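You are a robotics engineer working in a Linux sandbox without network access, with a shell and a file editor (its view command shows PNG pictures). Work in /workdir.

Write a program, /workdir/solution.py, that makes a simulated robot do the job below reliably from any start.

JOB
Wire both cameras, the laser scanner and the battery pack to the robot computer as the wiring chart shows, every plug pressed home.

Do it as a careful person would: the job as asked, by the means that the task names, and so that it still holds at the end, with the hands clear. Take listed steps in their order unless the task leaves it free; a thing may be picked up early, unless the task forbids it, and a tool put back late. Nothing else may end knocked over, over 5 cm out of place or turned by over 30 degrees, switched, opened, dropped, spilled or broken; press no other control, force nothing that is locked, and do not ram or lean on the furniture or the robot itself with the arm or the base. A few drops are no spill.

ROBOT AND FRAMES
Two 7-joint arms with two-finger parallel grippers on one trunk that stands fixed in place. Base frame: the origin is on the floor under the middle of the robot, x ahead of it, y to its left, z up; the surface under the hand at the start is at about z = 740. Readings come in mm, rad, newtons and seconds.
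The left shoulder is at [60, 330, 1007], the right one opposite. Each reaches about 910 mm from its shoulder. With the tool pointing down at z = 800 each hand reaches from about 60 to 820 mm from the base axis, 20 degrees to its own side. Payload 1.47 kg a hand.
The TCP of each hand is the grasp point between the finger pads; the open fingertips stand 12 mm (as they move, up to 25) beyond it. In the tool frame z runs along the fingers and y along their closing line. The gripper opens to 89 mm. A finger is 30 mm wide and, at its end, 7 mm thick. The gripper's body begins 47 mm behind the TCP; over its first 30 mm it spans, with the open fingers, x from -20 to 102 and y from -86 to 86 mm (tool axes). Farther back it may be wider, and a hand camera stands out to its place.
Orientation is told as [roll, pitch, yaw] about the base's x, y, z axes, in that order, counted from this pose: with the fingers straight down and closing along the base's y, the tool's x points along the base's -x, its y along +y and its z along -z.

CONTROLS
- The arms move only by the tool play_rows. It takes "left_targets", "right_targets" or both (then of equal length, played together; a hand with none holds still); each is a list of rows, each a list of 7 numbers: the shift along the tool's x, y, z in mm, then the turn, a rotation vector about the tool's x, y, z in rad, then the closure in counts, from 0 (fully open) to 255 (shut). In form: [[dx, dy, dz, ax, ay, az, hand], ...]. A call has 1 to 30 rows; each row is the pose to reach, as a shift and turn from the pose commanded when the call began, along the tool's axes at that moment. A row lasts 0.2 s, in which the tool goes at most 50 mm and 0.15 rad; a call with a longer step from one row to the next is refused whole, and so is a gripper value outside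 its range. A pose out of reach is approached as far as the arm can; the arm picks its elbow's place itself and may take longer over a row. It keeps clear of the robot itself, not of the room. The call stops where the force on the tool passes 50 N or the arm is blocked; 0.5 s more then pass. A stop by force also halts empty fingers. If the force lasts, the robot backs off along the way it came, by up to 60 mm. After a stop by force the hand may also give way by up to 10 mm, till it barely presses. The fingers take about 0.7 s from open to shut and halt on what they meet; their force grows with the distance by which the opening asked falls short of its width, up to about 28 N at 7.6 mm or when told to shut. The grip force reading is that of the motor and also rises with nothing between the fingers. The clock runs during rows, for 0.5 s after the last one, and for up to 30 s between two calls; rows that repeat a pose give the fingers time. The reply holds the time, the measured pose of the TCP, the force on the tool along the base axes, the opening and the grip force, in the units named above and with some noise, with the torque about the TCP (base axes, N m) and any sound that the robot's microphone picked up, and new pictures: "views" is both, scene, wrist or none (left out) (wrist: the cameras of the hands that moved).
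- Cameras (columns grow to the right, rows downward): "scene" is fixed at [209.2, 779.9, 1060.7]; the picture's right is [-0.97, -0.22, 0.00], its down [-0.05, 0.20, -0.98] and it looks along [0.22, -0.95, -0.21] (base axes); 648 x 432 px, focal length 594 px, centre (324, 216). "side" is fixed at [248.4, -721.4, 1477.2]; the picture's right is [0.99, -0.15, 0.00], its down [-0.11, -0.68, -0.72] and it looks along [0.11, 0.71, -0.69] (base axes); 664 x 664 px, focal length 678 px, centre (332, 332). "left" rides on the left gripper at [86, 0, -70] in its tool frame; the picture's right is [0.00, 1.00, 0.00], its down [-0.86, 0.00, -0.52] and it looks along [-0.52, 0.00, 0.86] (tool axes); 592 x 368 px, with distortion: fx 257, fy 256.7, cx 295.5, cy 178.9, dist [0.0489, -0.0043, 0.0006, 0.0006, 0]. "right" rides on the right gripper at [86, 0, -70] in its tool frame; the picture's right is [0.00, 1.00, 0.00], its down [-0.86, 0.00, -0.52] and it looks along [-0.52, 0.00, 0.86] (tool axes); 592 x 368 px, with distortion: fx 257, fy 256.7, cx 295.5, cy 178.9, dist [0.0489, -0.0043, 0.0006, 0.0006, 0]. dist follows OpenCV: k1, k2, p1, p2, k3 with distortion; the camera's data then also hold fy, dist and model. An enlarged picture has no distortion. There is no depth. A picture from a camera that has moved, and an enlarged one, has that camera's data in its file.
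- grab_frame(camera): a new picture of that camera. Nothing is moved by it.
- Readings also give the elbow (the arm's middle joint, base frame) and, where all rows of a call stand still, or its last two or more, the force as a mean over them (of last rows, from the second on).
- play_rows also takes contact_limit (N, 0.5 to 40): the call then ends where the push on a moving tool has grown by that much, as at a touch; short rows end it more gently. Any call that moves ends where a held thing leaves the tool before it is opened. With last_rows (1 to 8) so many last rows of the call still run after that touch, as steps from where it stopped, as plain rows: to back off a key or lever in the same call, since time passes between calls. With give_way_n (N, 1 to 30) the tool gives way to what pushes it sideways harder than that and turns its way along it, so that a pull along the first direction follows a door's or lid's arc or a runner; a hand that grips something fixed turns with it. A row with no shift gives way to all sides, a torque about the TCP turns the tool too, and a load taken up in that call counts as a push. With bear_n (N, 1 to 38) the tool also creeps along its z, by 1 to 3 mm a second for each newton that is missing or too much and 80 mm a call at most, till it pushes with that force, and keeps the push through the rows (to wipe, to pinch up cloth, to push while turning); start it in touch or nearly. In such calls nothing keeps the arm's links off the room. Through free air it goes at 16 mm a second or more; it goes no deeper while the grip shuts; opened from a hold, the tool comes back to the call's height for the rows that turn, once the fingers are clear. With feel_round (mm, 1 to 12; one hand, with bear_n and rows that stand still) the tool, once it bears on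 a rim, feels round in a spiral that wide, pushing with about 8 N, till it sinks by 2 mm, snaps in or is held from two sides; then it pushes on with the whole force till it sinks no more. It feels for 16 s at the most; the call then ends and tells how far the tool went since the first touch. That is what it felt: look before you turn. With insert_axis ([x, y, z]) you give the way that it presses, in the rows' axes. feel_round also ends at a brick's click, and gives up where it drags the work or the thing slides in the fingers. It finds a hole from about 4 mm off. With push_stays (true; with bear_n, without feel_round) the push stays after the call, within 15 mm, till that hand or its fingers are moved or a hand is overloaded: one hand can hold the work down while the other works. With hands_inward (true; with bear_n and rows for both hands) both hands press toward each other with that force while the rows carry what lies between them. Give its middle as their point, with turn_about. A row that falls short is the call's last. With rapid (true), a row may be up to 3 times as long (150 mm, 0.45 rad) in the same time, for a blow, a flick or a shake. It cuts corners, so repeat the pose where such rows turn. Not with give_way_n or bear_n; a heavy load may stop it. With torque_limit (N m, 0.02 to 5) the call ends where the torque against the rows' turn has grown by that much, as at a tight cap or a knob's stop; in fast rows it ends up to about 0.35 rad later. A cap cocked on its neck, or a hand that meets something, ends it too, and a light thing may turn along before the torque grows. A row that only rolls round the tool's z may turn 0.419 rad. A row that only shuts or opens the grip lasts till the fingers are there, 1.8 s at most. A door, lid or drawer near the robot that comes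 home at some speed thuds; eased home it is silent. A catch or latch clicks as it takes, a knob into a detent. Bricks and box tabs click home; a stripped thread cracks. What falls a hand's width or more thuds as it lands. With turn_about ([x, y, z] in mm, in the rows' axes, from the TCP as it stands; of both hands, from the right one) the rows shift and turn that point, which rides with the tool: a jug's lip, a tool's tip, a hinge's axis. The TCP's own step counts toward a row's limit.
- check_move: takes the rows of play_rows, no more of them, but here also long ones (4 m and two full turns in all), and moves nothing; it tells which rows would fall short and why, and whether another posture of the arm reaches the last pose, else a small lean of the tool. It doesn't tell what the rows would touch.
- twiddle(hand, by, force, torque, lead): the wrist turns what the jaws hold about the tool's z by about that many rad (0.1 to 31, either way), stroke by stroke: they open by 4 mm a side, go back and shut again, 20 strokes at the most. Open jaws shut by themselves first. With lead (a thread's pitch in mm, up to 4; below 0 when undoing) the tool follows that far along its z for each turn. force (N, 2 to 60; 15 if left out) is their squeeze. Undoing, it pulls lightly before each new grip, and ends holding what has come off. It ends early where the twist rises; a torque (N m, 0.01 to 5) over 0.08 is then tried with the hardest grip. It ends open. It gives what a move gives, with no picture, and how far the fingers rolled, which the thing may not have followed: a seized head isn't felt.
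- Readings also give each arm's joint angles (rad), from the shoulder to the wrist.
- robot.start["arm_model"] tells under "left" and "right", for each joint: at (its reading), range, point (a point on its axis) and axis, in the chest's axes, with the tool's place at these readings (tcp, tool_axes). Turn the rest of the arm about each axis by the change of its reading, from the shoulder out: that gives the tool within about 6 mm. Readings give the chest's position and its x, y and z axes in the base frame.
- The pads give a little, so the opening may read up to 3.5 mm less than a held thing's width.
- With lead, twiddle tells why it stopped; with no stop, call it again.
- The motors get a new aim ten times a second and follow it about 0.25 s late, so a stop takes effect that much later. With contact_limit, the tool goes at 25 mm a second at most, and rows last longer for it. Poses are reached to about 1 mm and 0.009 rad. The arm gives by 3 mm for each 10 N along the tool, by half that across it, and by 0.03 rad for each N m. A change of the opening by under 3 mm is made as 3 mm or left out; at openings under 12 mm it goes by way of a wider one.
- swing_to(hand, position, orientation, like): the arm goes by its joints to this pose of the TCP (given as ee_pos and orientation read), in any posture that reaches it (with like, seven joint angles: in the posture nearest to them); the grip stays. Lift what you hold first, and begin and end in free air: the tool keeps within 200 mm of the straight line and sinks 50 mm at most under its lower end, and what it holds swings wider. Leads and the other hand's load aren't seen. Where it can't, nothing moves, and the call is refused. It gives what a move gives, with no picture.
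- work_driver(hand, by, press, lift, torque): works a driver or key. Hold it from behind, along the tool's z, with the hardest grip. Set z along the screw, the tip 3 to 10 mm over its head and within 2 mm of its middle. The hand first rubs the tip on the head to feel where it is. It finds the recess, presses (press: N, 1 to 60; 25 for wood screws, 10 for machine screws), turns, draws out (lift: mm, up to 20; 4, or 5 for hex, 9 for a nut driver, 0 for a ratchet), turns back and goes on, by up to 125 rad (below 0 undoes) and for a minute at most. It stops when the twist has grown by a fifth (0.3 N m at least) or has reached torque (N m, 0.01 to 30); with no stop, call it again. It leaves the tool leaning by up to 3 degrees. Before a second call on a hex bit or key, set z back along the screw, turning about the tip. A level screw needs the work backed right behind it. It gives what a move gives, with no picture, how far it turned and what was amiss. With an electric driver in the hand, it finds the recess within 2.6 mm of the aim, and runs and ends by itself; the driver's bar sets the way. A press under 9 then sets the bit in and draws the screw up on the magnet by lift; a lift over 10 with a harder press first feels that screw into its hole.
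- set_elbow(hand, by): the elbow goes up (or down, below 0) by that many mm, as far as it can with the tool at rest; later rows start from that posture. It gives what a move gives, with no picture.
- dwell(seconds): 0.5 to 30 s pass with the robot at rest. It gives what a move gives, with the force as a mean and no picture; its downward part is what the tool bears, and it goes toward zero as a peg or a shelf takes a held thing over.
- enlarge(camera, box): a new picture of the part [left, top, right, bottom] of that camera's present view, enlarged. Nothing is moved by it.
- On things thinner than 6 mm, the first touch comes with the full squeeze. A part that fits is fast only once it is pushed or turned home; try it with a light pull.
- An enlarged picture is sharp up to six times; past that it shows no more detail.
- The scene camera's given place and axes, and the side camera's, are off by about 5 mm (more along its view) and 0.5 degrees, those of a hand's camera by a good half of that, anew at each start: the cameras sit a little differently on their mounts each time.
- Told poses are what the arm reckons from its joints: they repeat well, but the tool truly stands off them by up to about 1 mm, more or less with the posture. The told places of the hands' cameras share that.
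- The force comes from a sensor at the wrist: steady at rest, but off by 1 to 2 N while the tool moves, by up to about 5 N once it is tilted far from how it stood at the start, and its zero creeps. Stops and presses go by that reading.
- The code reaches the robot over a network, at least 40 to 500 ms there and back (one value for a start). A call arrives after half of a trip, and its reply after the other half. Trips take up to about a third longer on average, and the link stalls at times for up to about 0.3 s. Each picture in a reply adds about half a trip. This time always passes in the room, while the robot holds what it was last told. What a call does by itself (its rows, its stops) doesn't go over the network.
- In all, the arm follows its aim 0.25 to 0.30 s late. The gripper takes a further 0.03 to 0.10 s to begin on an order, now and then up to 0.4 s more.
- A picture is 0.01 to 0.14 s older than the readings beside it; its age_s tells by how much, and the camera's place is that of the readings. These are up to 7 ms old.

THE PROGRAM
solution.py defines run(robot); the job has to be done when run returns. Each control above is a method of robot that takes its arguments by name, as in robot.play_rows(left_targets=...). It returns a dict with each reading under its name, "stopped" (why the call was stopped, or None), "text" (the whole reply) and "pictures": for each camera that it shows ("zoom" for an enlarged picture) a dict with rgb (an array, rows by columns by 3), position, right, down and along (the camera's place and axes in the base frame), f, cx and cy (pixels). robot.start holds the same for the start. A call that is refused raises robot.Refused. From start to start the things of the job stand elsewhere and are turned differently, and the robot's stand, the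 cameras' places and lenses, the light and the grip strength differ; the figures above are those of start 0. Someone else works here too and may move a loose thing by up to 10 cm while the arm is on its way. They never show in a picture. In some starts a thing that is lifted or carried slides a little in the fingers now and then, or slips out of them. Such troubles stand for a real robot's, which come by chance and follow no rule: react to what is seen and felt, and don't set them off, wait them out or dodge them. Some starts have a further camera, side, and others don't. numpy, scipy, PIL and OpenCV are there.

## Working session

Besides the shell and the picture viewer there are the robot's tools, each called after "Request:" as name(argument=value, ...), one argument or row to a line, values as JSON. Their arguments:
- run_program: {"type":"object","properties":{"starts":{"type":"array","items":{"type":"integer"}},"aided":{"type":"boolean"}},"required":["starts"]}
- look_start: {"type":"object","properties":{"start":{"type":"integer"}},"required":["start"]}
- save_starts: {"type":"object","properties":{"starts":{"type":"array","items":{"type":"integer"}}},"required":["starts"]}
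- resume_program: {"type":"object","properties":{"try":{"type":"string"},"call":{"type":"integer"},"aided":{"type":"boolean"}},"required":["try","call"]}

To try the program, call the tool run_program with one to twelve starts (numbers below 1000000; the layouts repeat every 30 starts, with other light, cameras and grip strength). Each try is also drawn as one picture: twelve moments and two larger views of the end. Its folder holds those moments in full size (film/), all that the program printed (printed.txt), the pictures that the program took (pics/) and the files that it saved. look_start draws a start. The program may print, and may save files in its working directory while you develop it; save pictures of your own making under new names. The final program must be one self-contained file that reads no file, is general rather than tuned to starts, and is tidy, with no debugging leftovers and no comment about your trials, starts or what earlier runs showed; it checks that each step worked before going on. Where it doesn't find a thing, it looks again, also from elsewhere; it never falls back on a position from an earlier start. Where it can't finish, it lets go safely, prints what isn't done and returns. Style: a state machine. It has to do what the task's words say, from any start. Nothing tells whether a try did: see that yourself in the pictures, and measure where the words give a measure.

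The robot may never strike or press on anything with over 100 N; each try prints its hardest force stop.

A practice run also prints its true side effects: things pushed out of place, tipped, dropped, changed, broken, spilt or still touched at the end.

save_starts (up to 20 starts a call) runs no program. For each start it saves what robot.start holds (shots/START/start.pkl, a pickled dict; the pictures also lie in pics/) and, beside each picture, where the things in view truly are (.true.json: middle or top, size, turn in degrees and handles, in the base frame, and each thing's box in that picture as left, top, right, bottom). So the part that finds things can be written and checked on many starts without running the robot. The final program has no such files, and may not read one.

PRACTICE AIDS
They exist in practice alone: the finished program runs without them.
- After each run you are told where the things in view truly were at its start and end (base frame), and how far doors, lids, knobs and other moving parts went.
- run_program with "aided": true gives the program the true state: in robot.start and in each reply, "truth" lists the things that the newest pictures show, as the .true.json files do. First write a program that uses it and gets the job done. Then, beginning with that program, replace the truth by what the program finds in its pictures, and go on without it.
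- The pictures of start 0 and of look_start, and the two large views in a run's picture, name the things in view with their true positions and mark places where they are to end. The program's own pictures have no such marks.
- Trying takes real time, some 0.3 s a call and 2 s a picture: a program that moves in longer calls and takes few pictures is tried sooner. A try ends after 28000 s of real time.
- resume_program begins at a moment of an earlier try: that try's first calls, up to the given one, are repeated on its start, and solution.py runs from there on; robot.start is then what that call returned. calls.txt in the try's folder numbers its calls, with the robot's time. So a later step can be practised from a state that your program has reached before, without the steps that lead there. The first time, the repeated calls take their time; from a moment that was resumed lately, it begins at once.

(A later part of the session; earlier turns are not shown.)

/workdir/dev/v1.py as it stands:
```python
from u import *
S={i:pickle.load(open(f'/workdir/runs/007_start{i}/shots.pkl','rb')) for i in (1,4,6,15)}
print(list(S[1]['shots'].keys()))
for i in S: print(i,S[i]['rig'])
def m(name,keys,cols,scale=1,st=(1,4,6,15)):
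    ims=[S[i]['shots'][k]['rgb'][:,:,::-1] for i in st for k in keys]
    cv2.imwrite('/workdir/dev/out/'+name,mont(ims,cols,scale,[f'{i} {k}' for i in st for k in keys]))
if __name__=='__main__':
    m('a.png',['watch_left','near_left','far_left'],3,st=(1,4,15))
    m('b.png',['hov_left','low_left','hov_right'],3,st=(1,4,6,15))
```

```bash
cd /workdir && cat src/g_plan.py; cat dev/dbg.py dev/guard.py dev/mk.sh dev/build.sh dev/show.sh dev/u.py dev/o5.py dev/o1.py
```

```text
# ---------------------------------------------------------------- planning

# What stands on the bench, from the rig's origin: x from, to, y from, to, top.
BLOCKS = (
    (-42, 85, -250, 250, 746), (-36, 51, -76, 76, 788), (28, 52, -63, 63, 802),
    (-40, 58, 103, 153, 778), (16, 56, 108, 148, 806), (-40, 58, -152, -104, 782),
    (-16, 37, 184, 226, 788), (-33, -16, 193, 217, 779), (-16, 37, -226, -184, 788), (-33, -16, -217, -193, 779),
    (-260, 150, -420, -316, 804), (-260, 150, -700, -420, 860),
)


class Ground:
    """A map of how high things stand on the bench."""

    def __init__(self, origin, filled=()):
        self.corner = origin[:2] + [-450, -700]
        self.heights = np.full((800, 1300), BENCH, np.float32)
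        plugs = [(x - 6, x + 6, y - 8, y + 8, z + 50) for x, y, z in (SOCKETS[name][0] for name in filled)]
        self.build(self.heights, (*BLOCKS, *plugs))
        chart = BENCH + np.minimum(1.4 * (np.arange(800) - 450 - 85), 275)
        self.heights = np.maximum(self.heights, np.float32(chart[:, None]))
        self.with_arches = self.heights.copy()
        self.build(self.with_arches, [(x0 - 6, x1 + 60, y0 - 12, y1 + 12, z + 70) for x0, x1, y0, y1, z in plugs])

    @staticmethod
    def build(heights, blocks):
        for x0, x1, y0, y1, top in blocks:
            block = heights[x0 + 447:x1 + 454, max(y0 + 697, 0):y1 + 704]
            block[:] = np.maximum(block, top)

    def cells(self, points):
        cells = np.clip(np.int32(points[..., :2] - self.corner + 0.5), 0, np.array(self.heights.shape) - 1)
        return cells[..., 0], cells[..., 1]

    def add_cords(self, view, leads):
        """Take in those of the leads that a view from above shows lying on the bench."""
        for lead in leads:
            rows, columns = np.nonzero(girth_map(view, lead) > 1)
            cells = self.cells(view.on_level(np.stack([columns, rows], 1), BENCH + 3))
            self.heights[cells] = np.maximum(self.heights[cells], BENCH + 4.5)

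    def headroom(self, points, arches=False):
        return points[..., 2] - (self.with_arches if arches else self.heights)[self.cells(points)]

    def clearance(self, p, R, gap, arches=False):
        """The room under the hand at each pose."""
        skin, spare = hand_skin(round(gap))
        return (self.headroom(p[..., None, :] + skin @ np.swapaxes(R, -1, -2), arches) - spare).min(-1)


@dataclass
class Grasp:
    tool: Pose
    back: np.ndarray  # the way from which the hand comes
    gap: float        # the opening with which it comes
    cost: float
    style: tuple

    def path(self):
        """Places of the tool: high above, looking at the plug, at the plug, and lifted."""
        look = self.tool.p + 32 * self.back
        return np.array([[*look[:2], max(look[2] + 50, TRAVEL_LEVEL)], look, self.tool.p,
                         [*self.tool.p[:2], max(look[2], CARRY_LEVEL)]])


TRAVEL_LEVEL, CARRY_LEVEL = 910.0, 850.0
WORST_TOLL = 25.0

# How the hand may stand to a plug: with its camera over the tip (1) or over the cord (-1),
# the angle in degrees between fingers and plug, and how much less that is liked.
STYLES = {(1, 35): 0.5, (1, 45): 0.0, (1, 55): 0.0, (1, 63): 1.0, (-1, 62): 1.0, (-1, 72): 0.0, (-1, 84): 0.5}


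def grasps(lead, plug, ground):
    """The ways to take a plug, the best first.

    The hand leans back over the cord and takes the plug's body with one corner of its
    fingers, so that they end behind the body's front and the plug can go home.
    """
    if lead.keyless and abs(plug.R[2, 0]) < 0.8:
        plug = Pose(plug.p, pointing(plug.R[:, 0]))
    found = []
    for quarter, style, cant in itertools.product(range(4), STYLES, np.radians([0, -10, 10, -20, 20, -32, 32, -45, 45])):
        frame = rolled(plug, quarter * np.pi / 2 + cant)
        if frame.R[2, 2] < -0.2 or (abs(cant) > 0.6 and not lead.keyless):
            continue
        flip, lean = style[0], np.radians(style[1])
        R = frame.R @ turn((np.pi / 2 + lean) * EY) @ turn((flip + 1) * np.pi / 2 * EZ)
        half_height = lead.half[1 if quarter % 2 else 2]
        gap = span(lead, plug.R, R[:, 1]) + 8
        ahead = lead.half[0] - 3 - FINGER_WIDTH * np.sin(lean)
        depths = np.arange(-half_height - 3, half_height - 3, 0.75)
        places = frame.apply([[ahead, 0, depth] for depth in depths]) - R @ [-flip * FINGER_WIDTH / 2, 0, FINGER_END]
        free = ground.clearance(places, R, gap) > 0.8
        if not free.any():
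            continue
        grasp = Grasp(Pose(places[free.argmax()], R), frame.R[:, 2], gap, 0, style)
        high, look, low, lifted = grasp.path()
        way = np.vstack([np.linspace(high, look, 8), np.linspace(look, low, 6), np.linspace(low, lifted, 10)])
        if ground.clearance(way, R, gap).min() < 0.5:
            continue
        side = space_grid([-lead.half[0], 0, 0.5 - half_height], [lead.half[0] - 1, 0, half_height - 1], 1)
        on_pad = grasp.tool.inverse().apply(frame.apply(side))
        area = ((np.abs(on_pad[:, 0]) < FINGER_WIDTH / 2) & (on_pad[:, 2] < FINGER_END)).sum()
        grasp.cost = STYLES[style] + short(area, 110, 26) + (cant / (0.6 if lead.keyless else 0.2)) ** 2
        grasp.cost += 0 if lead.keyless else 1.5 * (quarter % 2)
        found.append(grasp)
    return sorted(found, key=lambda grasp: grasp.cost)


def seated(lead, socket, heading=0.0):
    """The pose of a plug that is home in the socket at that place."""
    return Pose(socket + lead.half[0] * EZ, turn(heading * EZ) @ [[0, 0, -1], [0, -1, 0], [-1, 0, 0]])


def is_home(plug, seat):
    off = plug.p - seat.p
    return np.hypot(*off[:2]) < 4 and off[2] < 2.3 and plug.R[2, 0] < -0.97


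@dataclass
class Entry:
    """One way to hold a plug over its socket."""
    heading: float
    tool: Pose  # with the plug home
    cost: float

    def away(self):
        return -unit(self.tool.R[:, 2] * [1, 1, 0])

    def path(self):
        """Places of the tool: on the way in, over the socket, with the plug home, and drawn away."""
        return self.tool.p + np.array([[45, 50], [0, 45], [0, 0], [50, 20], [60, 70]]) @ [self.away(), EZ]


def entries(lead, held, socket, ground):
    """The ways to bring a plug, held so in the tool's frame, home into a socket."""
    found = []
    for heading in np.arange(0, 2 * np.pi, np.pi / (6 if lead.keyless else 1)):
        entry = Entry(heading, seated(lead, socket, heading) * held.inverse(), 0)
        path = entry.path() + 4 * EZ
        way = np.vstack([np.linspace(a, b, 5) for a, b in zip(path, path[1:])])
        room = ground.clearance(way, entry.tool.R, span(lead, held.R, EY) + 4).min()
        if room > 0 and entry.away()[0] < 0.6:
            entry.cost = short(room, 5, 3) + 2 * (1 + entry.away()[0]) ** 2
            found.append(entry)
    return sorted(found, key=lambda entry: entry.cost)[:5]


def trailing_cost(lead, others, socket, origin):
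    """How badly a lead's other plug will lie once the first is in that socket.

    It lies best when the cord has drawn it a little way after it and it stays clear of the rig.
    """
    if not others:
        return 0.0
    way = (others[0].p - socket) * [1, 1, 0]
    apart, natural = np.linalg.norm(way), 0.7 * lead.length - 15
    ends = socket + way * min(1, (natural + 15) / apart)
    askew = short(others[0].R[:, 0] @ unit(way), 0.7, 0.2)
    return short(apart - natural, 20, 20) + short(natural - apart, -60, 110) + short(origin[0] - ends[0], 85, 16) + askew


def travel(a, b):
    """A cost for the swing between each of the postures a and each of b."""
    change = np.abs(a[:, None] - b)
    return 0.25 * change.max(2) ** 2 + 0.2 * change.sum(2)


def distinct(costs, keys, most):
    """The numbers of the cheapest few whose keys differ from each other."""
    picked = []
    for k in np.argsort(costs)[:400]:
        if len(picked) < most and np.isfinite(costs[k]) and (np.abs(keys[picked] - keys[k]).max(1) > 0.35).all():
            picked.append(k)
    return picked


@dataclass
class Plan:
    cost: float
    option: object
    postures: np.ndarray


class Planner:
    """Picks postures for one arm while the other stands still."""

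    def __init__(self, hands, hand, ground):
        other = HANDS[1 - HANDS.index(hand)]
        centres, radii = hands.arms[other].balls(hands.joints(other)[None])
        self.arm, self.now, self.ground, self.others = hands.arms[hand], hands.joints(hand), ground, (centres[0], radii)
        self.hubs = hands.hubs[hand]

    def toll(self, stops, leash):
        """The cost of a swing.  With a plug in the hand, leash is a place and how far from it the tool may go."""
        between = np.vstack([np.linspace(a, b, 5)[1:] for a, b in zip(stops, stops[1:])])
        p, R, _, _ = self.arm.forward(between)
        cost = self.arm.strain(between, self.ground, self.others, nimble=False)
        cost += short(np.maximum(self.ground.clearance(p, R, 30, arches=True), -10), 25, 6)
        turning = angle_between(R[1:], R[:-1]).sum()
        if leash is None:
            return cost.max() + turning ** 2 / 20 + 0.2 * len(stops)
        cost += short(leash[1] - np.linalg.norm(p - leash[0], axis=1), 0, 12)
        return cost.max() + turning ** 2 / 5 + short(max(p[0, 2], p[-1, 2]) + 20 - p[:, 2].max(), 0, 25)

    def route(self, start, goal, leash=None):
        """The cost of the best swing between two postures, and the postures after the first."""
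        found = [(self.toll(stops, leash), stops[1:]) for stops in self.arm.swings(start, goal)]
        return min(found, key=lambda route: route[0])

    def detour(self, goal):
        """Like route, for the empty hand from here, by way of another posture if that is much better."""
        found = [self.route(self.now, goal)]
        for hub in self.hubs if found[0][0] > 10 else ():
            there, on = self.route(self.now, hub), self.route(hub, goal)
            found.append((max(there[0], on[0]) + 4, np.vstack([there[1], on[1]])))
        return min(found, key=lambda route: route[0])

    def postures(self, options):
        R, paths = np.array([o.tool.R for o in options]), np.array([o.path() for o in options])
        which, first, last, cost = self.arm.postures(R, paths, self.ground, self.others, self.now)
        return which, first, last, cost + np.array([o.cost for o in options])[which]

    def plans(self, options, leash=None):
        """Plans to reach one of the options from here, the best first."""
        if not options:
            return []
        which, first, _, cost = self.postures(options)
        cost = cost + travel(self.now[None], first)[0]
        found = []
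        for k in distinct(cost, first, 20):
            if len(found) < 3 or cost[k] + 1 < min(plan.cost for plan in found):
                toll, stops = self.route(self.now, first[k], leash) if leash else self.detour(first[k])
                if toll < WORST_TOLL:
                    found.append(Plan(cost[k] + toll, options[which[k]], stops))
        return sorted(found, key=lambda plan: plan.cost)

    def grasp_plans(self, lead, plug, options, socket, leash):
        """Like plans, for grasps from which the plug can go on to its socket."""
        onward = [(k, entry) for k, grasp in enumerate(options)
                  for entry in entries(lead, grasp.tool.inverse() * plug, socket, self.ground)[:3]]
        if not onward:
            return []
        which, first, lifted, cost = self.postures(options)
        way, over, _, then = self.postures([entry for _, entry in onward])
        cost = (cost + 0.3 * travel(self.now[None], first)[0])[:, None] + then + travel(lifted, over)
        cost[which[:, None] != np.array([k for k, _ in onward])[way]] = np.inf
        found = []
        for i in distinct(cost.min(1), first, 12) if cost.size else ():
            j = cost[i].argmin()
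            if len(found) < 2 or cost[i, j] + 2 < min(plan.cost for plan in found):
                carry = self.route(lifted[i], over[j], leash)[0]
                toll, stops = self.detour(first[i]) if carry < WORST_TOLL else (np.inf, None)
                if toll < WORST_TOLL:
                    found.append(Plan(cost[i, j] + 0.4 * toll + carry, options[which[i]], stops))
        return sorted(found, key=lambda plan: plan.cost)


@dataclass
class Stand:
    """A pose to go to and stay at."""
    tool: Pose
    cost: float = 0.0

    def path(self):
        return self.tool.p[None]


def watch_stand(origin, hand, nearer=0.0):
    """From where a hand sees all the leads and is out of the other's way."""
    side = SIDE[hand]
    place = origin + [-230 + 0.4 * nearer, side * (340 - nearer), 1130]
    return Stand(looking(place, origin + [-50, side * 30, BENCH], EX))


# ---------------------------------------------------------------- DEV LOGGING
import builtins as _b, sys as _sys, os as _os
BUDGET=(170,500)
np.set_printoptions(precision=1,suppress=True,linewidth=220)
_log=open('log.txt','w')
def note(*a): _b.print(*a,file=_log,flush=True)
def print(*a): note('!!',*a); _b.print(*[str(x)[:70] for x in a])
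def _P(P): return f"p{P.p} d{(P.R[:,0]*100).round().astype(int)} roll{np.degrees(np.arctan2(P.R[2,1],P.R[2,2])):.0f}"
def _H(P):
    d=P.R[:,0]; return f"p{P.p} lean{np.degrees(np.arctan2(d[0],d[2])):.1f} yaw{np.degrees(d[1]):.1f} roll{(np.degrees(np.arctan2(P.R[1,2],-P.R[1,1]))+90)%180-90:.1f}"
def _T(J,L,P):
    c=P.p+P.R[:,0]*(L.depth-10)/2; T=[np.array(t['centre'])-c for t in J.hands.readings.get('truth') or [] if t['name']==L.name+' plug']
    return 'true-est'+str(min(T,key=np.linalg.norm)) if T else ''
_n=[0]
def _draw(name,v,L,P):
    k=1.0; im=np.clip(255*(v.rgb[:,:,::-1]/255.)**.75,0,255).astype(np.uint8).copy()
    if P is not None and v.scale(P.p)>0:
        pts,_=outline(v,L,P)
        for q in v.project(pts): cv2.circle(im,tuple(np.round(q*8).astype(int)),7,(0,255,255),-1,cv2.LINE_AA,3)
        cv2.polylines(im,[np.round(hull(v,P.apply(L.tip))[1]*8).astype(np.int32)],True,(255,0,0),1,cv2.LINE_AA,3)
    _n[0]+=1; cv2.imwrite(f'd{_n[0]:03d}_{name}.jpg',im); return f'd{_n[0]:03d}'
def _keep(name,**k):
    def pk(x):
        if isinstance(x,Pose): return ('pose',x.p,x.R)
        if isinstance(x,View): return ('view',cv2.imencode('.png',x.rgb)[1],x.camera.p,x.camera.R,x.f,x.centre,x.covers)
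        if isinstance(x,Lead): return ('lead',x.name)
        if isinstance(x,list): return [pk(y) for y in x]
        return x
    _pickle.dump({a:pk(b) for a,b in k.items()},open(f'k{_n[0]:03d}_{name}.pkl','wb'))
_fits=[]
_fp=fit_plug
def fit_plug(views,lead,pose,*a,**k):
    r=_fp(views,lead,pose,*a,**k); _fits.append((views,r,pose)); return r
def _wrap(cls,name,after):
    if not hasattr(cls,name): return
    f=getattr(cls,name)
    @functools.wraps(f)
    def g(self,*a,**k):
        _fits.clear() if cls is Job else None; t=_time.process_time()
        try: r=f(self,*a,**k)
        except Hitch:
            if cls is Job and _fits and self.task:
                v,(P,sh),P0=_fits[-1]; note('  fail',_draw('fail_'+name,v[0],self.task.lead,P),[x[1][1].round(2).tolist() for x in _fits][:6],_T(self,self.task.lead,P0))
                _keep('fail_'+name,views=v,lead=self.task.lead,before=P0,tool=self.hands.pose(self.task.hand),gap=self.hands.gap(self.task.hand),truth=self.hands.readings.get('truth')); _fits.clear()
            raise
        after(self,r,_time.process_time()-t,*a,**k); return r
    setattr(cls,name,g)
def _call(s,r,t,control,**k):
    s.ncall=getattr(s,'ncall',0)+1
    if control in('play_rows','swing_to'):
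        h=k.get('hand') or ('left' if 'left_targets' in k else 'right'); x=r['text']
        extra=[l for l in x.split('\n') if not l.startswith(('left','right','clock','chest','stops so far','stopped')) and l.strip()]
        note(f"    #{s.ncall} {control[:5]} {h[0]} t{r['clock']:.0f} p{np.array(r[h+'_ee_pos'])} q{s.joints(h)} F{np.array(r[h+'_contact_force'])} M{np.array(r[h+'_moment'])*100} gap{r[h+'_finger_gap']}",(r['stopped'] or '')[:90],' | '.join(extra)[:200])
_wrap(Hands,'call',_call)
_fpl=find_plug
def find_plug(views,lead,near):
    P=_fpl(views,lead,near)
    if P is None: note('  noplug',lead.name,near,[_draw('none',v,lead,None) for v in views]); _keep('none',views=views,lead=lead,near=near)
    else: note('  plug',lead.name,_P(P.shifted(-_J[0].rig.origin)),_fp(views,lead,P,(1,))[1].round(2).tolist(),_T(_J[0],lead,P),[_draw('far',v,lead,P) for v in views][0]); _keep('far',views=views,lead=lead,near=near,pose=P)
    return P
def _pt(s,r,t,lead,views):
    p=r and r.plans[0]
    note(f'#{s.hands.ncall} TASK',lead.name,'NONE' if r is None else f"{r.socket} {r.hand} y{r.plug.p[1]-s.rig.origin[1]:.0f} plan{p.cost:.1f} grasp{p.option.cost:.1f} {p.option.style} {_H(p.option.tool.inverse()*r.plug)}",f'cpu{t:.1f}')
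_wrap(Job,'plan_task',_pt)
def _ap(s,r,t):
    k=s.task; v,(P,sh),P0=_fits[-1]; note(' close',_P(k.plug.shifted(-s.rig.origin)),f'cost{k.grasp.cost:.1f}',k.grasp.style,_H(k.grasp.tool.inverse()*k.plug),sh.round(2).tolist(),_T(s,k.lead,k.plug),_draw('close',v[0],k.lead,k.plug))
    _keep('close',views=v,lead=k.lead,before=P0,pose=P,truth=s.hands.readings.get('truth'))
_wrap(Job,'approach',_ap)
def _mh(s,r,t):
    k=s.task; T=s.hands.pose(k.hand); P=T*k.held; v=_fits[0][0][0]; note(' held',_H(k.held),'gap',s.hands.gap(k.hand),_fp([v],k.lead,P,(1,))[1].round(2).tolist(),_T(s,k.lead,P),_draw('held',v,k.lead,P))
    _keep('held',views=[v],lead=k.lead,before=_fits[0][2],pose=P,tool=T,gap=s.hands.gap(k.hand),truth=s.hands.readings.get('truth'))
_wrap(Job,'measure_hold',_mh)
def _ss(s,r,t,*a): note(' sockets',len(r),'origin',s.rig.origin,*([n+str(p-s.rig.socket(n)) for n,p in r.items()] if len(a[1])==1 else [s.rig.mount_error(h).p for h in HANDS]))
_wrap(Job,'sight_sockets',_ss)
def _rl(s,r,t):
    k=s.task
    if _fits: v,(P,sh),_=_fits[-1]; note(' seated',k.socket,P.p-seated(k.lead,s.rig.socket(k.socket)).p,sh.round(2).tolist(),_T(s,k.lead,seated(k.lead,s.rig.socket(k.socket))),_draw('seated',v[0],k.lead,P))
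_wrap(Job,'release',_rl)
def _F(s): return s.hands.force(s.task.hand)
def _pr(s,r,t):
    k=s.task; x=s.hands.readings['text']; i=x.find('first touch'); note(' probe',r.__name__,'at',s.hands.pose(k.hand).p-s.aim(0).p,'F',_F(s),'went',x[i+13:].split('\n')[0] if i>0 else '',(s.hands.readings['stopped'] or '')[28:70],'SNAP' if 'snap' in x else '')
_wrap(Job,'probe',_pr)
def _ps(s,r,t):
    k=s.task; x=s.hands.readings['text']; note(' press',r.__name__,'at',s.hands.pose(k.hand).p-s.aim(0).p,'F',_F(s),'SNAP' if 'snap' in x else '')
_wrap(Job,'press',_ps)
def _rw(s,r,t,hand,*a,**k): note('    # off',s.pose(hand).p-s.aims[hand].p)
_wrap(Hands,'rows',_rw); _wrap(Hands,'enlarge',_rw)
BUDGET=(420,1300)
_J=[]
def main(robot):
    _J.append(Job(robot))
    try: _J[0].run()
    except Exception:
        import traceback; note(traceback.format_exc()); _b.print(traceback.format_exc()[-300:])


# ---------------------------------------------------------------- DEV GUARD
import time as _time, pickle as _pickle
class OutOfBudget(BaseException):
    pass
class Guard:
    def __init__(s, robot, calls=400, secs=900):
        s._r=robot; s._n=0; s._calls=calls; s._secs=secs; s._t=_time.time(); s.start=robot.start; s.Refused=robot.Refused; s.spent={}
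    def __getattr__(s,name):
        f=getattr(s._r,name)
        def call(**kw):
            s._n+=1
            if s._n>s._calls or _time.time()-s._t>s._secs: raise OutOfBudget()
            t=_time.time()
            try: return f(**kw)
            finally:
                e=s.spent.setdefault(name,[0,0]); e[0]+=1; e[1]=round(e[1]+_time.time()-t,1)
        return call
def run(robot):
    g=Guard(robot,*BUDGET)

    try: main(g)
    except OutOfBudget: print('OUT OF BUDGET')
    note('real',round(_time.time()-g._t),'cpu',round(_time.process_time()),g.spent)
#!/bin/bash
cd /workdir; ./dev/build.sh dev/lib.py; ./dev/build.sh solution.py dev/dbg.py "$@" dev/guard.py; python -m pyflakes dev/lib.py 2>/dev/null; python -c "import ast;ast.parse(open('solution.py').read())"
#!/bin/bash
# usage: build.sh out extra...
cd /workdir; out=$1; shift; cat src/[a-y]_*.py "$@" > $out
#!/bin/bash
# show.sh run starts...
r=$1; shift
for s in "$@"; do echo "=== $s"; grep -v '^    #' /workdir/runs/${r}_start$s/log.txt | grep -v '^ held\|^ close\|^ sockets\|^/workdir' | sed 's/ cpu.*//; s/ p\[[^]]*\] lean.*//; s/[):]* it sank.*/ SANK/; s/  */ /g; s/\[ /[/g; s/ \]/]/g' | sed '/^ plug/s/ true-est\[[^]]*\]//' | cut -c1-130; done
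import sys; sys.path.insert(0,'/workdir/dev')
import json, pickle, glob, cv2, numpy as np
from mont import mont
def load_pic(png):
    d=json.load(open(png.replace('.png','.json')))
    for k in ('position','right','down','along','dist'):
        if k in d: d[k]=np.array(d[k],float)
    d['rgb']=cv2.imread(png)[:,:,::-1].copy()
    return d
def start(i): return pickle.load(open(f'/workdir/shots/{i}/start.pkl','rb'))
def truth(i):
    th={}
    for f in glob.glob(f'/workdir/shots/{i}/pics/*.true.json'):
        for t in json.load(open(f))['things']: th[(t['name'],tuple(t['centre']))]=t
    return list(th.values())
def save(name,rgb): cv2.imwrite('/workdir/dev/out/'+name,rgb[:,:,::-1] if rgb.ndim==3 else rgb)
from o3 import *
def case(run,s,k,o,home):
    _,H,G=setup(s); K=pickle.load(open(glob.glob(f'/workdir/runs/{run}_start{s}/k{k:03d}_*.pkl')[0],'rb'))
    L=[l for l in LEADS if l.name==K['lead'][1]][0]; P=Pose(*K['pose'][1:]); o=np.array([*o,0.]); G=Ground(o,home)
    P=laid_flat(L,P) or P
    sock=[n for n in (L.port,L.device) if n not in home][0]; an=[o+SOCKETS[n][0]+38*EZ for n in (L.port,L.device) if n in home][0]
    op=grasps(L,P,G); print(run,s,k,L.name,sock,P.p-o,[(g.style,round(g.cost,1)) for g in op[:8]],len(op))
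    for h in HANDS:
        pl=Planner(H,h,G); w,f,l,c=pl.postures(op[:12]) if op else ([],[],[],[])
        print(' ',h,'grasp postures',{int(i):round(c[w==i].min()) for i in np.unique(w)},'entries',[ (lambda e: e and (lambda c: len(c) and round(c.min()))(pl.postures(e)[3]))(entries(L,g.tool.inverse()*P,o+SOCKETS[sock][0],G)) for g in op[:12]])
        for leash in ((an,0.8*L.length+30),(an,np.inf)):
            print('    ',[(round(p.cost),p.option.style) for n in (6,30) for p in pl.grasp_plans(L,P,op[:n],o+SOCKETS[sock][0],leash)[:1]])
if __name__=='__main__':
  case('012',7,24,(625,22),['12 V','BATT','LASER'])
  case('012',1,38,(475,122),['12 V','LASER'])
  case('012',0,48,(475,-28),['12 V','BATT','LASER'])
  case('012',1,50,(475,122),['12 V','LASER','CAM B'])
  case('012',1,72,(475,122),['12 V','LASER','CAM B','LEFT','RIGHT'])
  case('012',4,60,(625,72),['NET','LASER','CAM B','RIGHT'])
from p1 import *
import time
class FH:
    def __init__(s,st): s.arms={h:Arm(st,h) for h in HANDS}; s.q={h:np.array(st[h+'_joint angles']) for h in HANDS}; s.hubs={h:[s.q[h],*HUBS] for h in HANDS}
    def joints(s,h): return s.q[h]
def setup(i):
    b=[t for t in truth(i) if t['name']=='battery'][0]['centre']; o=np.array([b[0]+80,b[1]+352,0.]); H=FH(start(i)); G=Ground(o)
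    for h in HANDS:
        p=Planner(H,h,G).plans([watch_stand(o,h)])
        if not p: print(i,'no watch',h)
        else: H.q[h]=p[0].postures[-1]
    return o,H,G
if __name__=='__main__':
  for i in eval(sys.argv[1]):
    o,H,G=setup(i); t=time.time(); row=[]
    for h in HANDS:
        p=Planner(H,h,G).plans([Stand(looking(o+[x,SIDE[h]*y,960],o+[-70,0,BENCH],-EX)) for x in (-110,-70) for y in (-30,20,70)]); row.append(p and round(p[0].cost))
    for L in LEADS:
        Ps=sorted([P for l,P,_ in tplugs(i) if l is L],key=lambda P:P.p[1]); row.append('|')
        for n,P in enumerate(Ps):
          op=None
          for s in (L.port,L.device):
            tc=trailing_cost(L,[Ps[1-n]],o+SOCKETS[s][0],o)
            if tc>12: continue
            op=op or grasps(L,P,G)[:6]
            pl=[Planner(H,h,G).grasp_plans(L,P,op,o+SOCKETS[s][0],(o,np.inf)) for h in HANDS]
            row.append('-+'[n]+s.replace(' ','')+'%.0f:'%tc+'/'.join('-' if not p else '%.0f%s'%(p[0].cost,'ab'[p[0].option.style[0]<0]) for p in pl))
    print(i,o[:2],*row,round(time.time()-t),flush=True)
```

View /workdir/start0/pics/000_side.png

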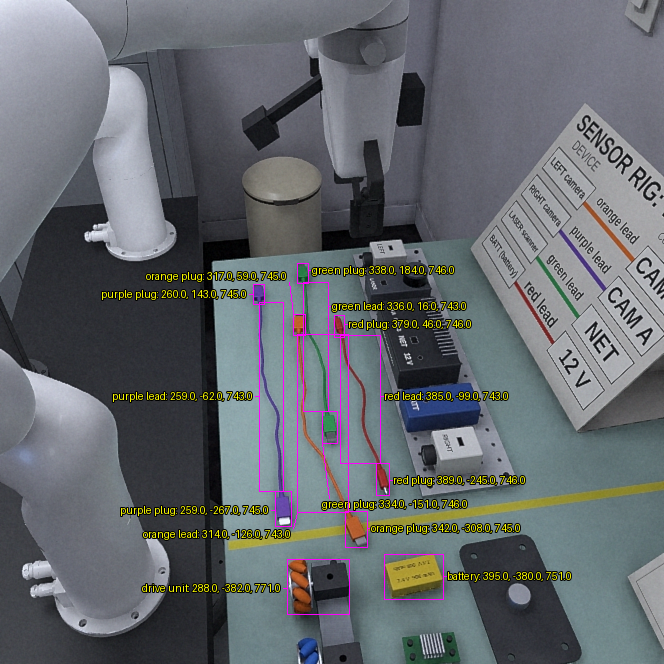

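```bash
cd /workdir && for s in 0 1 4 7; do tail -1 runs/012_start$s/log.txt | cut -c1-250; tail -1 runs/012_start$s/calls.txt | cut -c1-100; done; grep -l "left the tool\|leaves the tool\|thud" runs/*/log.txt | head -20; grep -h "left the tool\|thud" runs/01[12]*/log.txt | cut -c1-260 | head -12; ls runs/012_start0 | grep -v '^[dk][0-9]' | head
```

```text
real 993 cpu 32 {'play_rows': [188, 539.6], 'swing_to': [115, 228.1], 'enlarge': [117, 157.3]}
419 636.0 s play_rows
real 1072 cpu 32 {'play_rows': [200, 656.2], 'swing_to': [111, 208.6], 'enlarge': [109, 141.7]}
420 634.2 s swing_to
real 789 cpu 29 {'play_rows': [125, 391.0], 'swing_to': [79, 180.7], 'enlarge': [104, 166.4]}
308 520.9 s enlarge
real 748 cpu 32 {'play_rows': [145, 369.5], 'swing_to': [95, 180.0], 'enlarge': [110, 137.1]}
349 518.9 s enlarge
runs/011_start5/log.txt
runs/012_start1/log.txt
runs/012_start4/log.txt
runs/012_start7/log.txt
    #86 swing r t138 p[580.1 102.9 823.2] q[ 0.9  0.7 -0.3  1.6 -0.   0.6 -1.9] F[-0.6  0.9  0. ] M[-9. -9. -4.] gap0.0 stopped (right hand): the held thing left the tool; the commanded pose is now the measured stopped (right hand): the held thing left the too
!! recover: the right arm's swing was cut short (stopped (right hand): the held thing left the tool; the commanded pose is now the measured one)
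    #143 swing r t232 p[ 336.8  -97.1 1012.5] q[ 1.2 -0.5 -0.3  2.4 -0.4  1.2 -1.8] F[ 0.3 -0.3  0. ] M[ 3.  4. -1.] gap30.9  heard: thud
    #401 play_ r t609 p[449.1 182.6 811.5] q[ 1.2  1.   0.2  1.6 -1.8  1.6  2.5] F[ 0.1 -0.5  0.2] M[ 0. -1.  8.] gap0.0 stopped in row 5 (right hand): the held thing left the tool; the commanded pose is now the the right tool went since the first touch: [-0.7
 probe press at [-0.8  0.9  1.5] F [ 0.1 -0.5  0.2] went [-0.7, 0.5, -6.0] ): the held thing left the tool; the comma 
    #85 swing l t150 p[530.2 -70.3 909.7] q[ 0.7  0.3 -0.1  2.   1.5  0.7 -2.1] F[ 0.  -0.1 -0.5] M[-4. -1.  2.] gap24.7  heard: thud | stops so far: 1, the hardest at 50 N
    #272 play_ r t485 p[595.  129.1 805.1] q[ 0.8  1.   0.2  1.5 -2.   1.4  2.5] F[-1.  -1.5  0.9] M[ 3.  4. 28.] gap0.0 stopped in row 5 (right hand): the held thing left the tool; the commanded pose is now the the right tool went since the first touch: [-6.4
 probe press at [-6.3 -2.5 -5.8] F [-1.  -1.5  0.9] went [-6.4, -2.4, -14.3] ): the held thing left the tool; the comma 
    #274 play_ r t487 p[596.8 129.2 805. ] q[ 0.8  1.   0.2  1.5 -2.   1.4  2.5] F[-0.8 -1.4  0.9] M[ 2.  4. 26.] gap0.0 stopped in row 2 (right hand): the held thing left the tool; the commanded pose is now the stops so far: 1, the hardest at 50 N | stopped i
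    #286 swing r t440 p[ 476.4  161.2 1042.7] q[ 0.9  0.2  0.1  2.  -1.7  0.8  2. ] F[1.2 0.  0. ] M[3. 4. 3.] gap30.4  heard: pop, thud
calls.txt
film
film.png
log.txt
pics
printed.txt
solution.py
```

```bash
cd /workdir && cat dev/o3.py dev/p1.py | head -80; grep -n -A14 '^ probe press' runs/012_start1/log.txt | cut -c1-190 | sed 's/ q\[[^]]*\]//' | head -50
```

```text
from o1 import *
def terms(self,q,ground,others):
    p,R,points,axes=self.forward(q); centres,radii=self.balls(q); T={}
    margin=np.minimum(q-self.low,self.high-q); T['lim']=short(margin,0.3,0.085).sum(1); elbow=points[:,3]
    T['ez']=short(elbow[:,2],1190,45); T['ey']=short(self.side*elbow[:,1],170,65)
    T['q4']=short(-q[:,3],-2.65,0.09)+short(q[:,3],1.0,0.22); T['q6']=short(q[:,5],-0.9,0.15)
    T['nim']=short(np.linalg.svd(self.jacobian(p,points,axes),compute_uv=False)[:,-1],0.28,0.075)
    trunk=np.linalg.norm(centres[:,6:,:2]-self.points[0,:2],axis=2)-radii[6:]-60
    trunk=np.hypot(np.maximum(trunk,0),np.clip(centres[:,6:,2]-self.points[0,2]-70,0,None)); T['trunk']=short(trunk.min(1),40,10)
    T['fore']=short(np.linalg.norm(centres[:,5:8]-centres[:,-1:],axis=2).min(1)-95,30,10)
    apart=np.linalg.norm(centres[:,:,None]-others[0],axis=3)-radii[:,None]-others[1]; T['apart']=short(apart.min((1,2)),60,17)
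    u=centres[:,4:10,None]+radii[4:10,None,None]*np.array([[0,0,-1],[0.8,0,-0.6]]); T['gr']=short(ground.headroom(u).min((1,2)),30,7)
    return T
def why(P,op,n=3):
    A=P.arm; seeds=np.vstack([P.now,A.seeds]); rows=[]
    for k,o in enumerate(op):
      for j,pl in enumerate(o.path()):
        q,ok=A.solve(np.tile(pl,(len(seeds),1)),np.tile(o.tool.R,(len(seeds),1,1)),seeds); q=q[ok]
        if not len(q): print('unreach'); continue
        T=terms(A,q,P.ground,P.others); c=sum(T.values()); i=c.argmin()
        print(k,j,len(q),q[i].round(1),{a:round(float(b[i]),1) for a,b in T.items() if b[i]>0.5},'route %.0f'%P.route(P.now,q[i])[1])
if __name__=='__main__':
  print(Arm(start(0),'left').low,Arm(start(0),'left').high)
  for i,h in ((1,'left'),(3,'right')):
    o,H,G=setup(i); P=Planner(H,h,G); print(i,H.q)
    why(P,[Stand(looking(o+[x,SIDE[h]*y,960],o+[-70,0,BENCH],-EX)) for x in (-110,-70) for y in (-30,20,70)])
  o,H,G=setup(1); L=LEADS[2]
  import importlib; src=open('o2.py').read().split('for i in (0')[0].replace('from o1 import *',''); exec(src)
  for h in HANDS: print(h); why(Planner(H,h,G),ents(L,heldpose(L,1,0.8),o+SOCKETS['LEFT'][0],G)+ents(L,heldpose(L,-1,1.15),o+SOCKETS['LEFT'][0],G))
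from v1 import *
exec(open('lib.py').read())
np.set_printoptions(precision=2,suppress=True,linewidth=200)
cal=pickle.load(open('out/cal.pkl','rb'))
def cview(i,k):
    p=S[i]['shots'][k]; m=cal['m'][cal['st'].index(i),HANDS.index(p['hand'])]
    return View(p,Pose(m[:3],turn(m[3:])))
def tplugs(i):
    T=[t for t in truth(i) if 'plug' in t['name']]; out=[]
    for t in T:
        L=[l for l in LEADS if l.name in t['name']][0]; o=[u for u in T if u['name']==t['name'] and u is not t][0]
        y=np.radians(t['yaw']); d=np.array([-np.sin(y),np.cos(y),0]); d*=np.sign(d@(np.array(t['centre'])-o['centre']))
        out.append((L,Pose(np.array(t['centre'])-d*(L.depth-10)/2,np.stack([d,np.cross(EZ,d),EZ],1)),t))
    return out
def draw(v,L,P,half=34,size=260):
    c=v.project(P.p); s=v.scale(P.p); k=size/(2*half*s)
    M=np.array([[k,0,size/2-k*c[0]],[0,k,size/2-k*c[1]]]); im=cv2.warpAffine(v.rgb,M,(size,size),flags=cv2.INTER_CUBIC)
    if im.mean()<60: im=np.clip(im*2.0,0,255).astype(np.uint8)
    im=im[:,:,::-1].copy()
    pts,_=outline(v,L,P)
    for q in v.project(pts)*k+M[:,2]: cv2.circle(im,tuple(np.round(q*8).astype(int)),5,(0,255,255),-1,cv2.LINE_AA,3)
    cv2.polylines(im,[np.round((hull(v,P.apply(L.tip))[1]*k+M[:,2])*8).astype(np.int32)],True,(255,0,0),1,cv2.LINE_AA,3)
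    return im
if __name__=='__main__':
  ims=[];lab=[]
  for i in S:
    for L,P,t in tplugs(i):
        ks=[k for k in S[i]['shots'] if k.split('_')[0] in('near','far','prez','pre','plug0','plug1','plug2')]
        vs=[(k,cview(i,k)) for k in ks]; vs=[(k,v) for k,v in vs if v.scale(P.p)>1.2 and v.shows(v.project(P.p),25*v.scale(P.p))]
        if len(vs)<2: continue
        Q,sh=fit_plug([v for k,v in vs],L,P)
        e=P.inverse()*Q
        print(i,L.name,t['size'],'d',e.p,np.degrees(turn_vector(e.R)),'z',Q.p[2].round(1),sh)
        if i==4:
            for k,v in vs:
                if v.scale(P.p)>2.5: ims.append(draw(v,L,Q,size=330)); lab.append(k)
  cv2.imwrite('out/a.png',mont(ims[:15],5,1,lab))
76: probe press at [-1.5  1.5  1.5] F [-5.9 -1.6  8. ] went [-2.4, 1.7, -5.2]  
77-    #53 play_ l t87 p[447.2  72.4 821.2] F[-6.1  0.2 14.2] M[-3. -5. -1.] gap11.6  
78-    # off [ -0.5   1.7 -10.2]
79-    #54 play_ l t88 p[447.3  72.2 821.1] F[-5.8  1.2 18.3] M[  0. -20.   4.] gap11.6  
80-    # off [ 0.6  1.5 -7.8]
81-    #55 play_ l t90 p[447.5  72.2 820.4] F[-4.5  0.4 21.3] M[  2. -32.   9.] gap11.6  
82-    # off [ 1.8  1.2 -6. ]
83-    #56 play_ l t91 p[447.3  71.5 819.7] F[-4.7  2.1 26.8] M[  3. -50.  11.] gap11.6  
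84-    # off [ 2.5  0.4 -4.2]
85-    #57 play_ l t92 p[447.3  71.8 818.7] F[-3.2  1.1 29.5] M[ -1. -63.   9.] gap11.6  
86-    # off [ 3.4  0.3 -2.7]
87-    #58 play_ l t93 p[447.6  72.1 816.6] F[-3.3  1.  29.3] M[ -1. -63.   9.] gap11.6  
88-    # off [ 4.3  0.4 -2.3]
89- press release at [-1.1  1.1 -3.3] F [-3.3  1.  29.3] 
90-    #59 play_ l t94 p[446.7  72.5 814.9] F[-12.5   5.1  36.4] M[-5.  1. 32.] gap11.9  
--
153: probe press at [1.5 0.  2.5] F [ 5.   2.1 10. ] went [1.7, 0.2, -4.2]  
154-    #96 play_ r t157 p[455.2  67.5 821.8] F[ 2.5  0.8 12.7] M[  4. -36.   3.] gap11.6  
155-    # off [ 0.7  0.1 -9. ]
156-    #97 play_ r t158 p[455.2  67.7 818. ] F[3.2 1.4 9.1] M[  6. -37.   8.] gap11.6  heard: snap
157-    # off [  0.2   0.2 -10.3]
158- press release at [ 1.7  0.7 -1.3] F [3.2 1.4 9.1] SNAP
159-    #98 play_ r t159 p[454.2  68.7 817. ] F[-4.  -3.8 27.1] M[-17. -53.  -3.] gap11.6  
160-    # off [-1.  1. -1.]
161-    #99 play_ r t160 p[454.1  68.6 817. ] F[ 0.1 -0.1  0. ] M[0. 0. 2.] gap19.7  
162-    # off [-1.1  0.9 -1. ]
163-    #100 play_ r t162 p[402.5  66.8 819.1] F[ 0.2 -0.4 -0.2] M[ 4. -1.  6.] gap19.7  
164-    # off [ -2.7  -0.7 -18.9]
165-    #101 play_ r t163 p[404.9  67.4 837.5] F[-0.1 -0.1 -0.4] M[ 0. -6.  1.] gap19.7  
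166-    # off [-0.3 -0.1 -0.5]
167-    # off [-0.4 -0.2  0.6]
--
210: probe press at [-3.5  3.9  1.9] F [ 2.5 -1.5  2.2] went [-4.1, 3.8, -4.6]  
211-    #127 play_ r t212 p[439.6   8.5 813.3] F[-0.2 -2.7  6.9] M[-15.  -9.  -6.] gap11.6  
212-    # off [-4.1  4.3 -9.7]
213-    #128 play_ r t214 p[439.5   8.6 813.1] F[-1.6 -3.3 12.5] M[-21. -18.  -7.] gap11.6  
214-    # off [-4.1  4.9 -7.4]
215-    #129 play_ r t215 p[439.4   8.6 813. ] F[-2.6 -2.9 16.1] M[-29. -24. -10.] gap11.6  
216-    # off [-3.9  5.6 -5. ]
217-    #130 play_ r t216 p[439.3   8.6 812.6] F[-2.4 -2.4 20.8] M[-36. -38. -11.] gap11.6  
218-    # off [-3.5  6.2 -2.9]
219-    #131 play_ r t217 p[439.2   8.6 812.5] F[-3.6 -3.4 24.9] M[-42. -45. -10.] gap11.6  
220-    # off [-3.1  6.6 -0.5]
221-    #132 play_ r t218 p[439.    8.8 812.1] F[-4.6 -3.4 28.7] M[-45. -52.  -8.] gap11.6  
222-    # off [-2.6  7.5  1.6]
223-    #133 play_ r t220 p[437.6   8.6 807.8] F[-2.8 -1.4 25.4] M[-37. -43.  -6.] gap11.6  
224-    # off [-3.1  8.  -0.2]
--
285: probe press at [-0.8 -0.7  6.4] F [ 2.4 -0.4  6.3] went [-0.9, -1.1, -0.8]  
286-    #168 play_ l t280 p[443.3  -6.8 821.2] F[ 0.3  1.6 11. ] M[ 14. -14.  10.] gap11.6  
```

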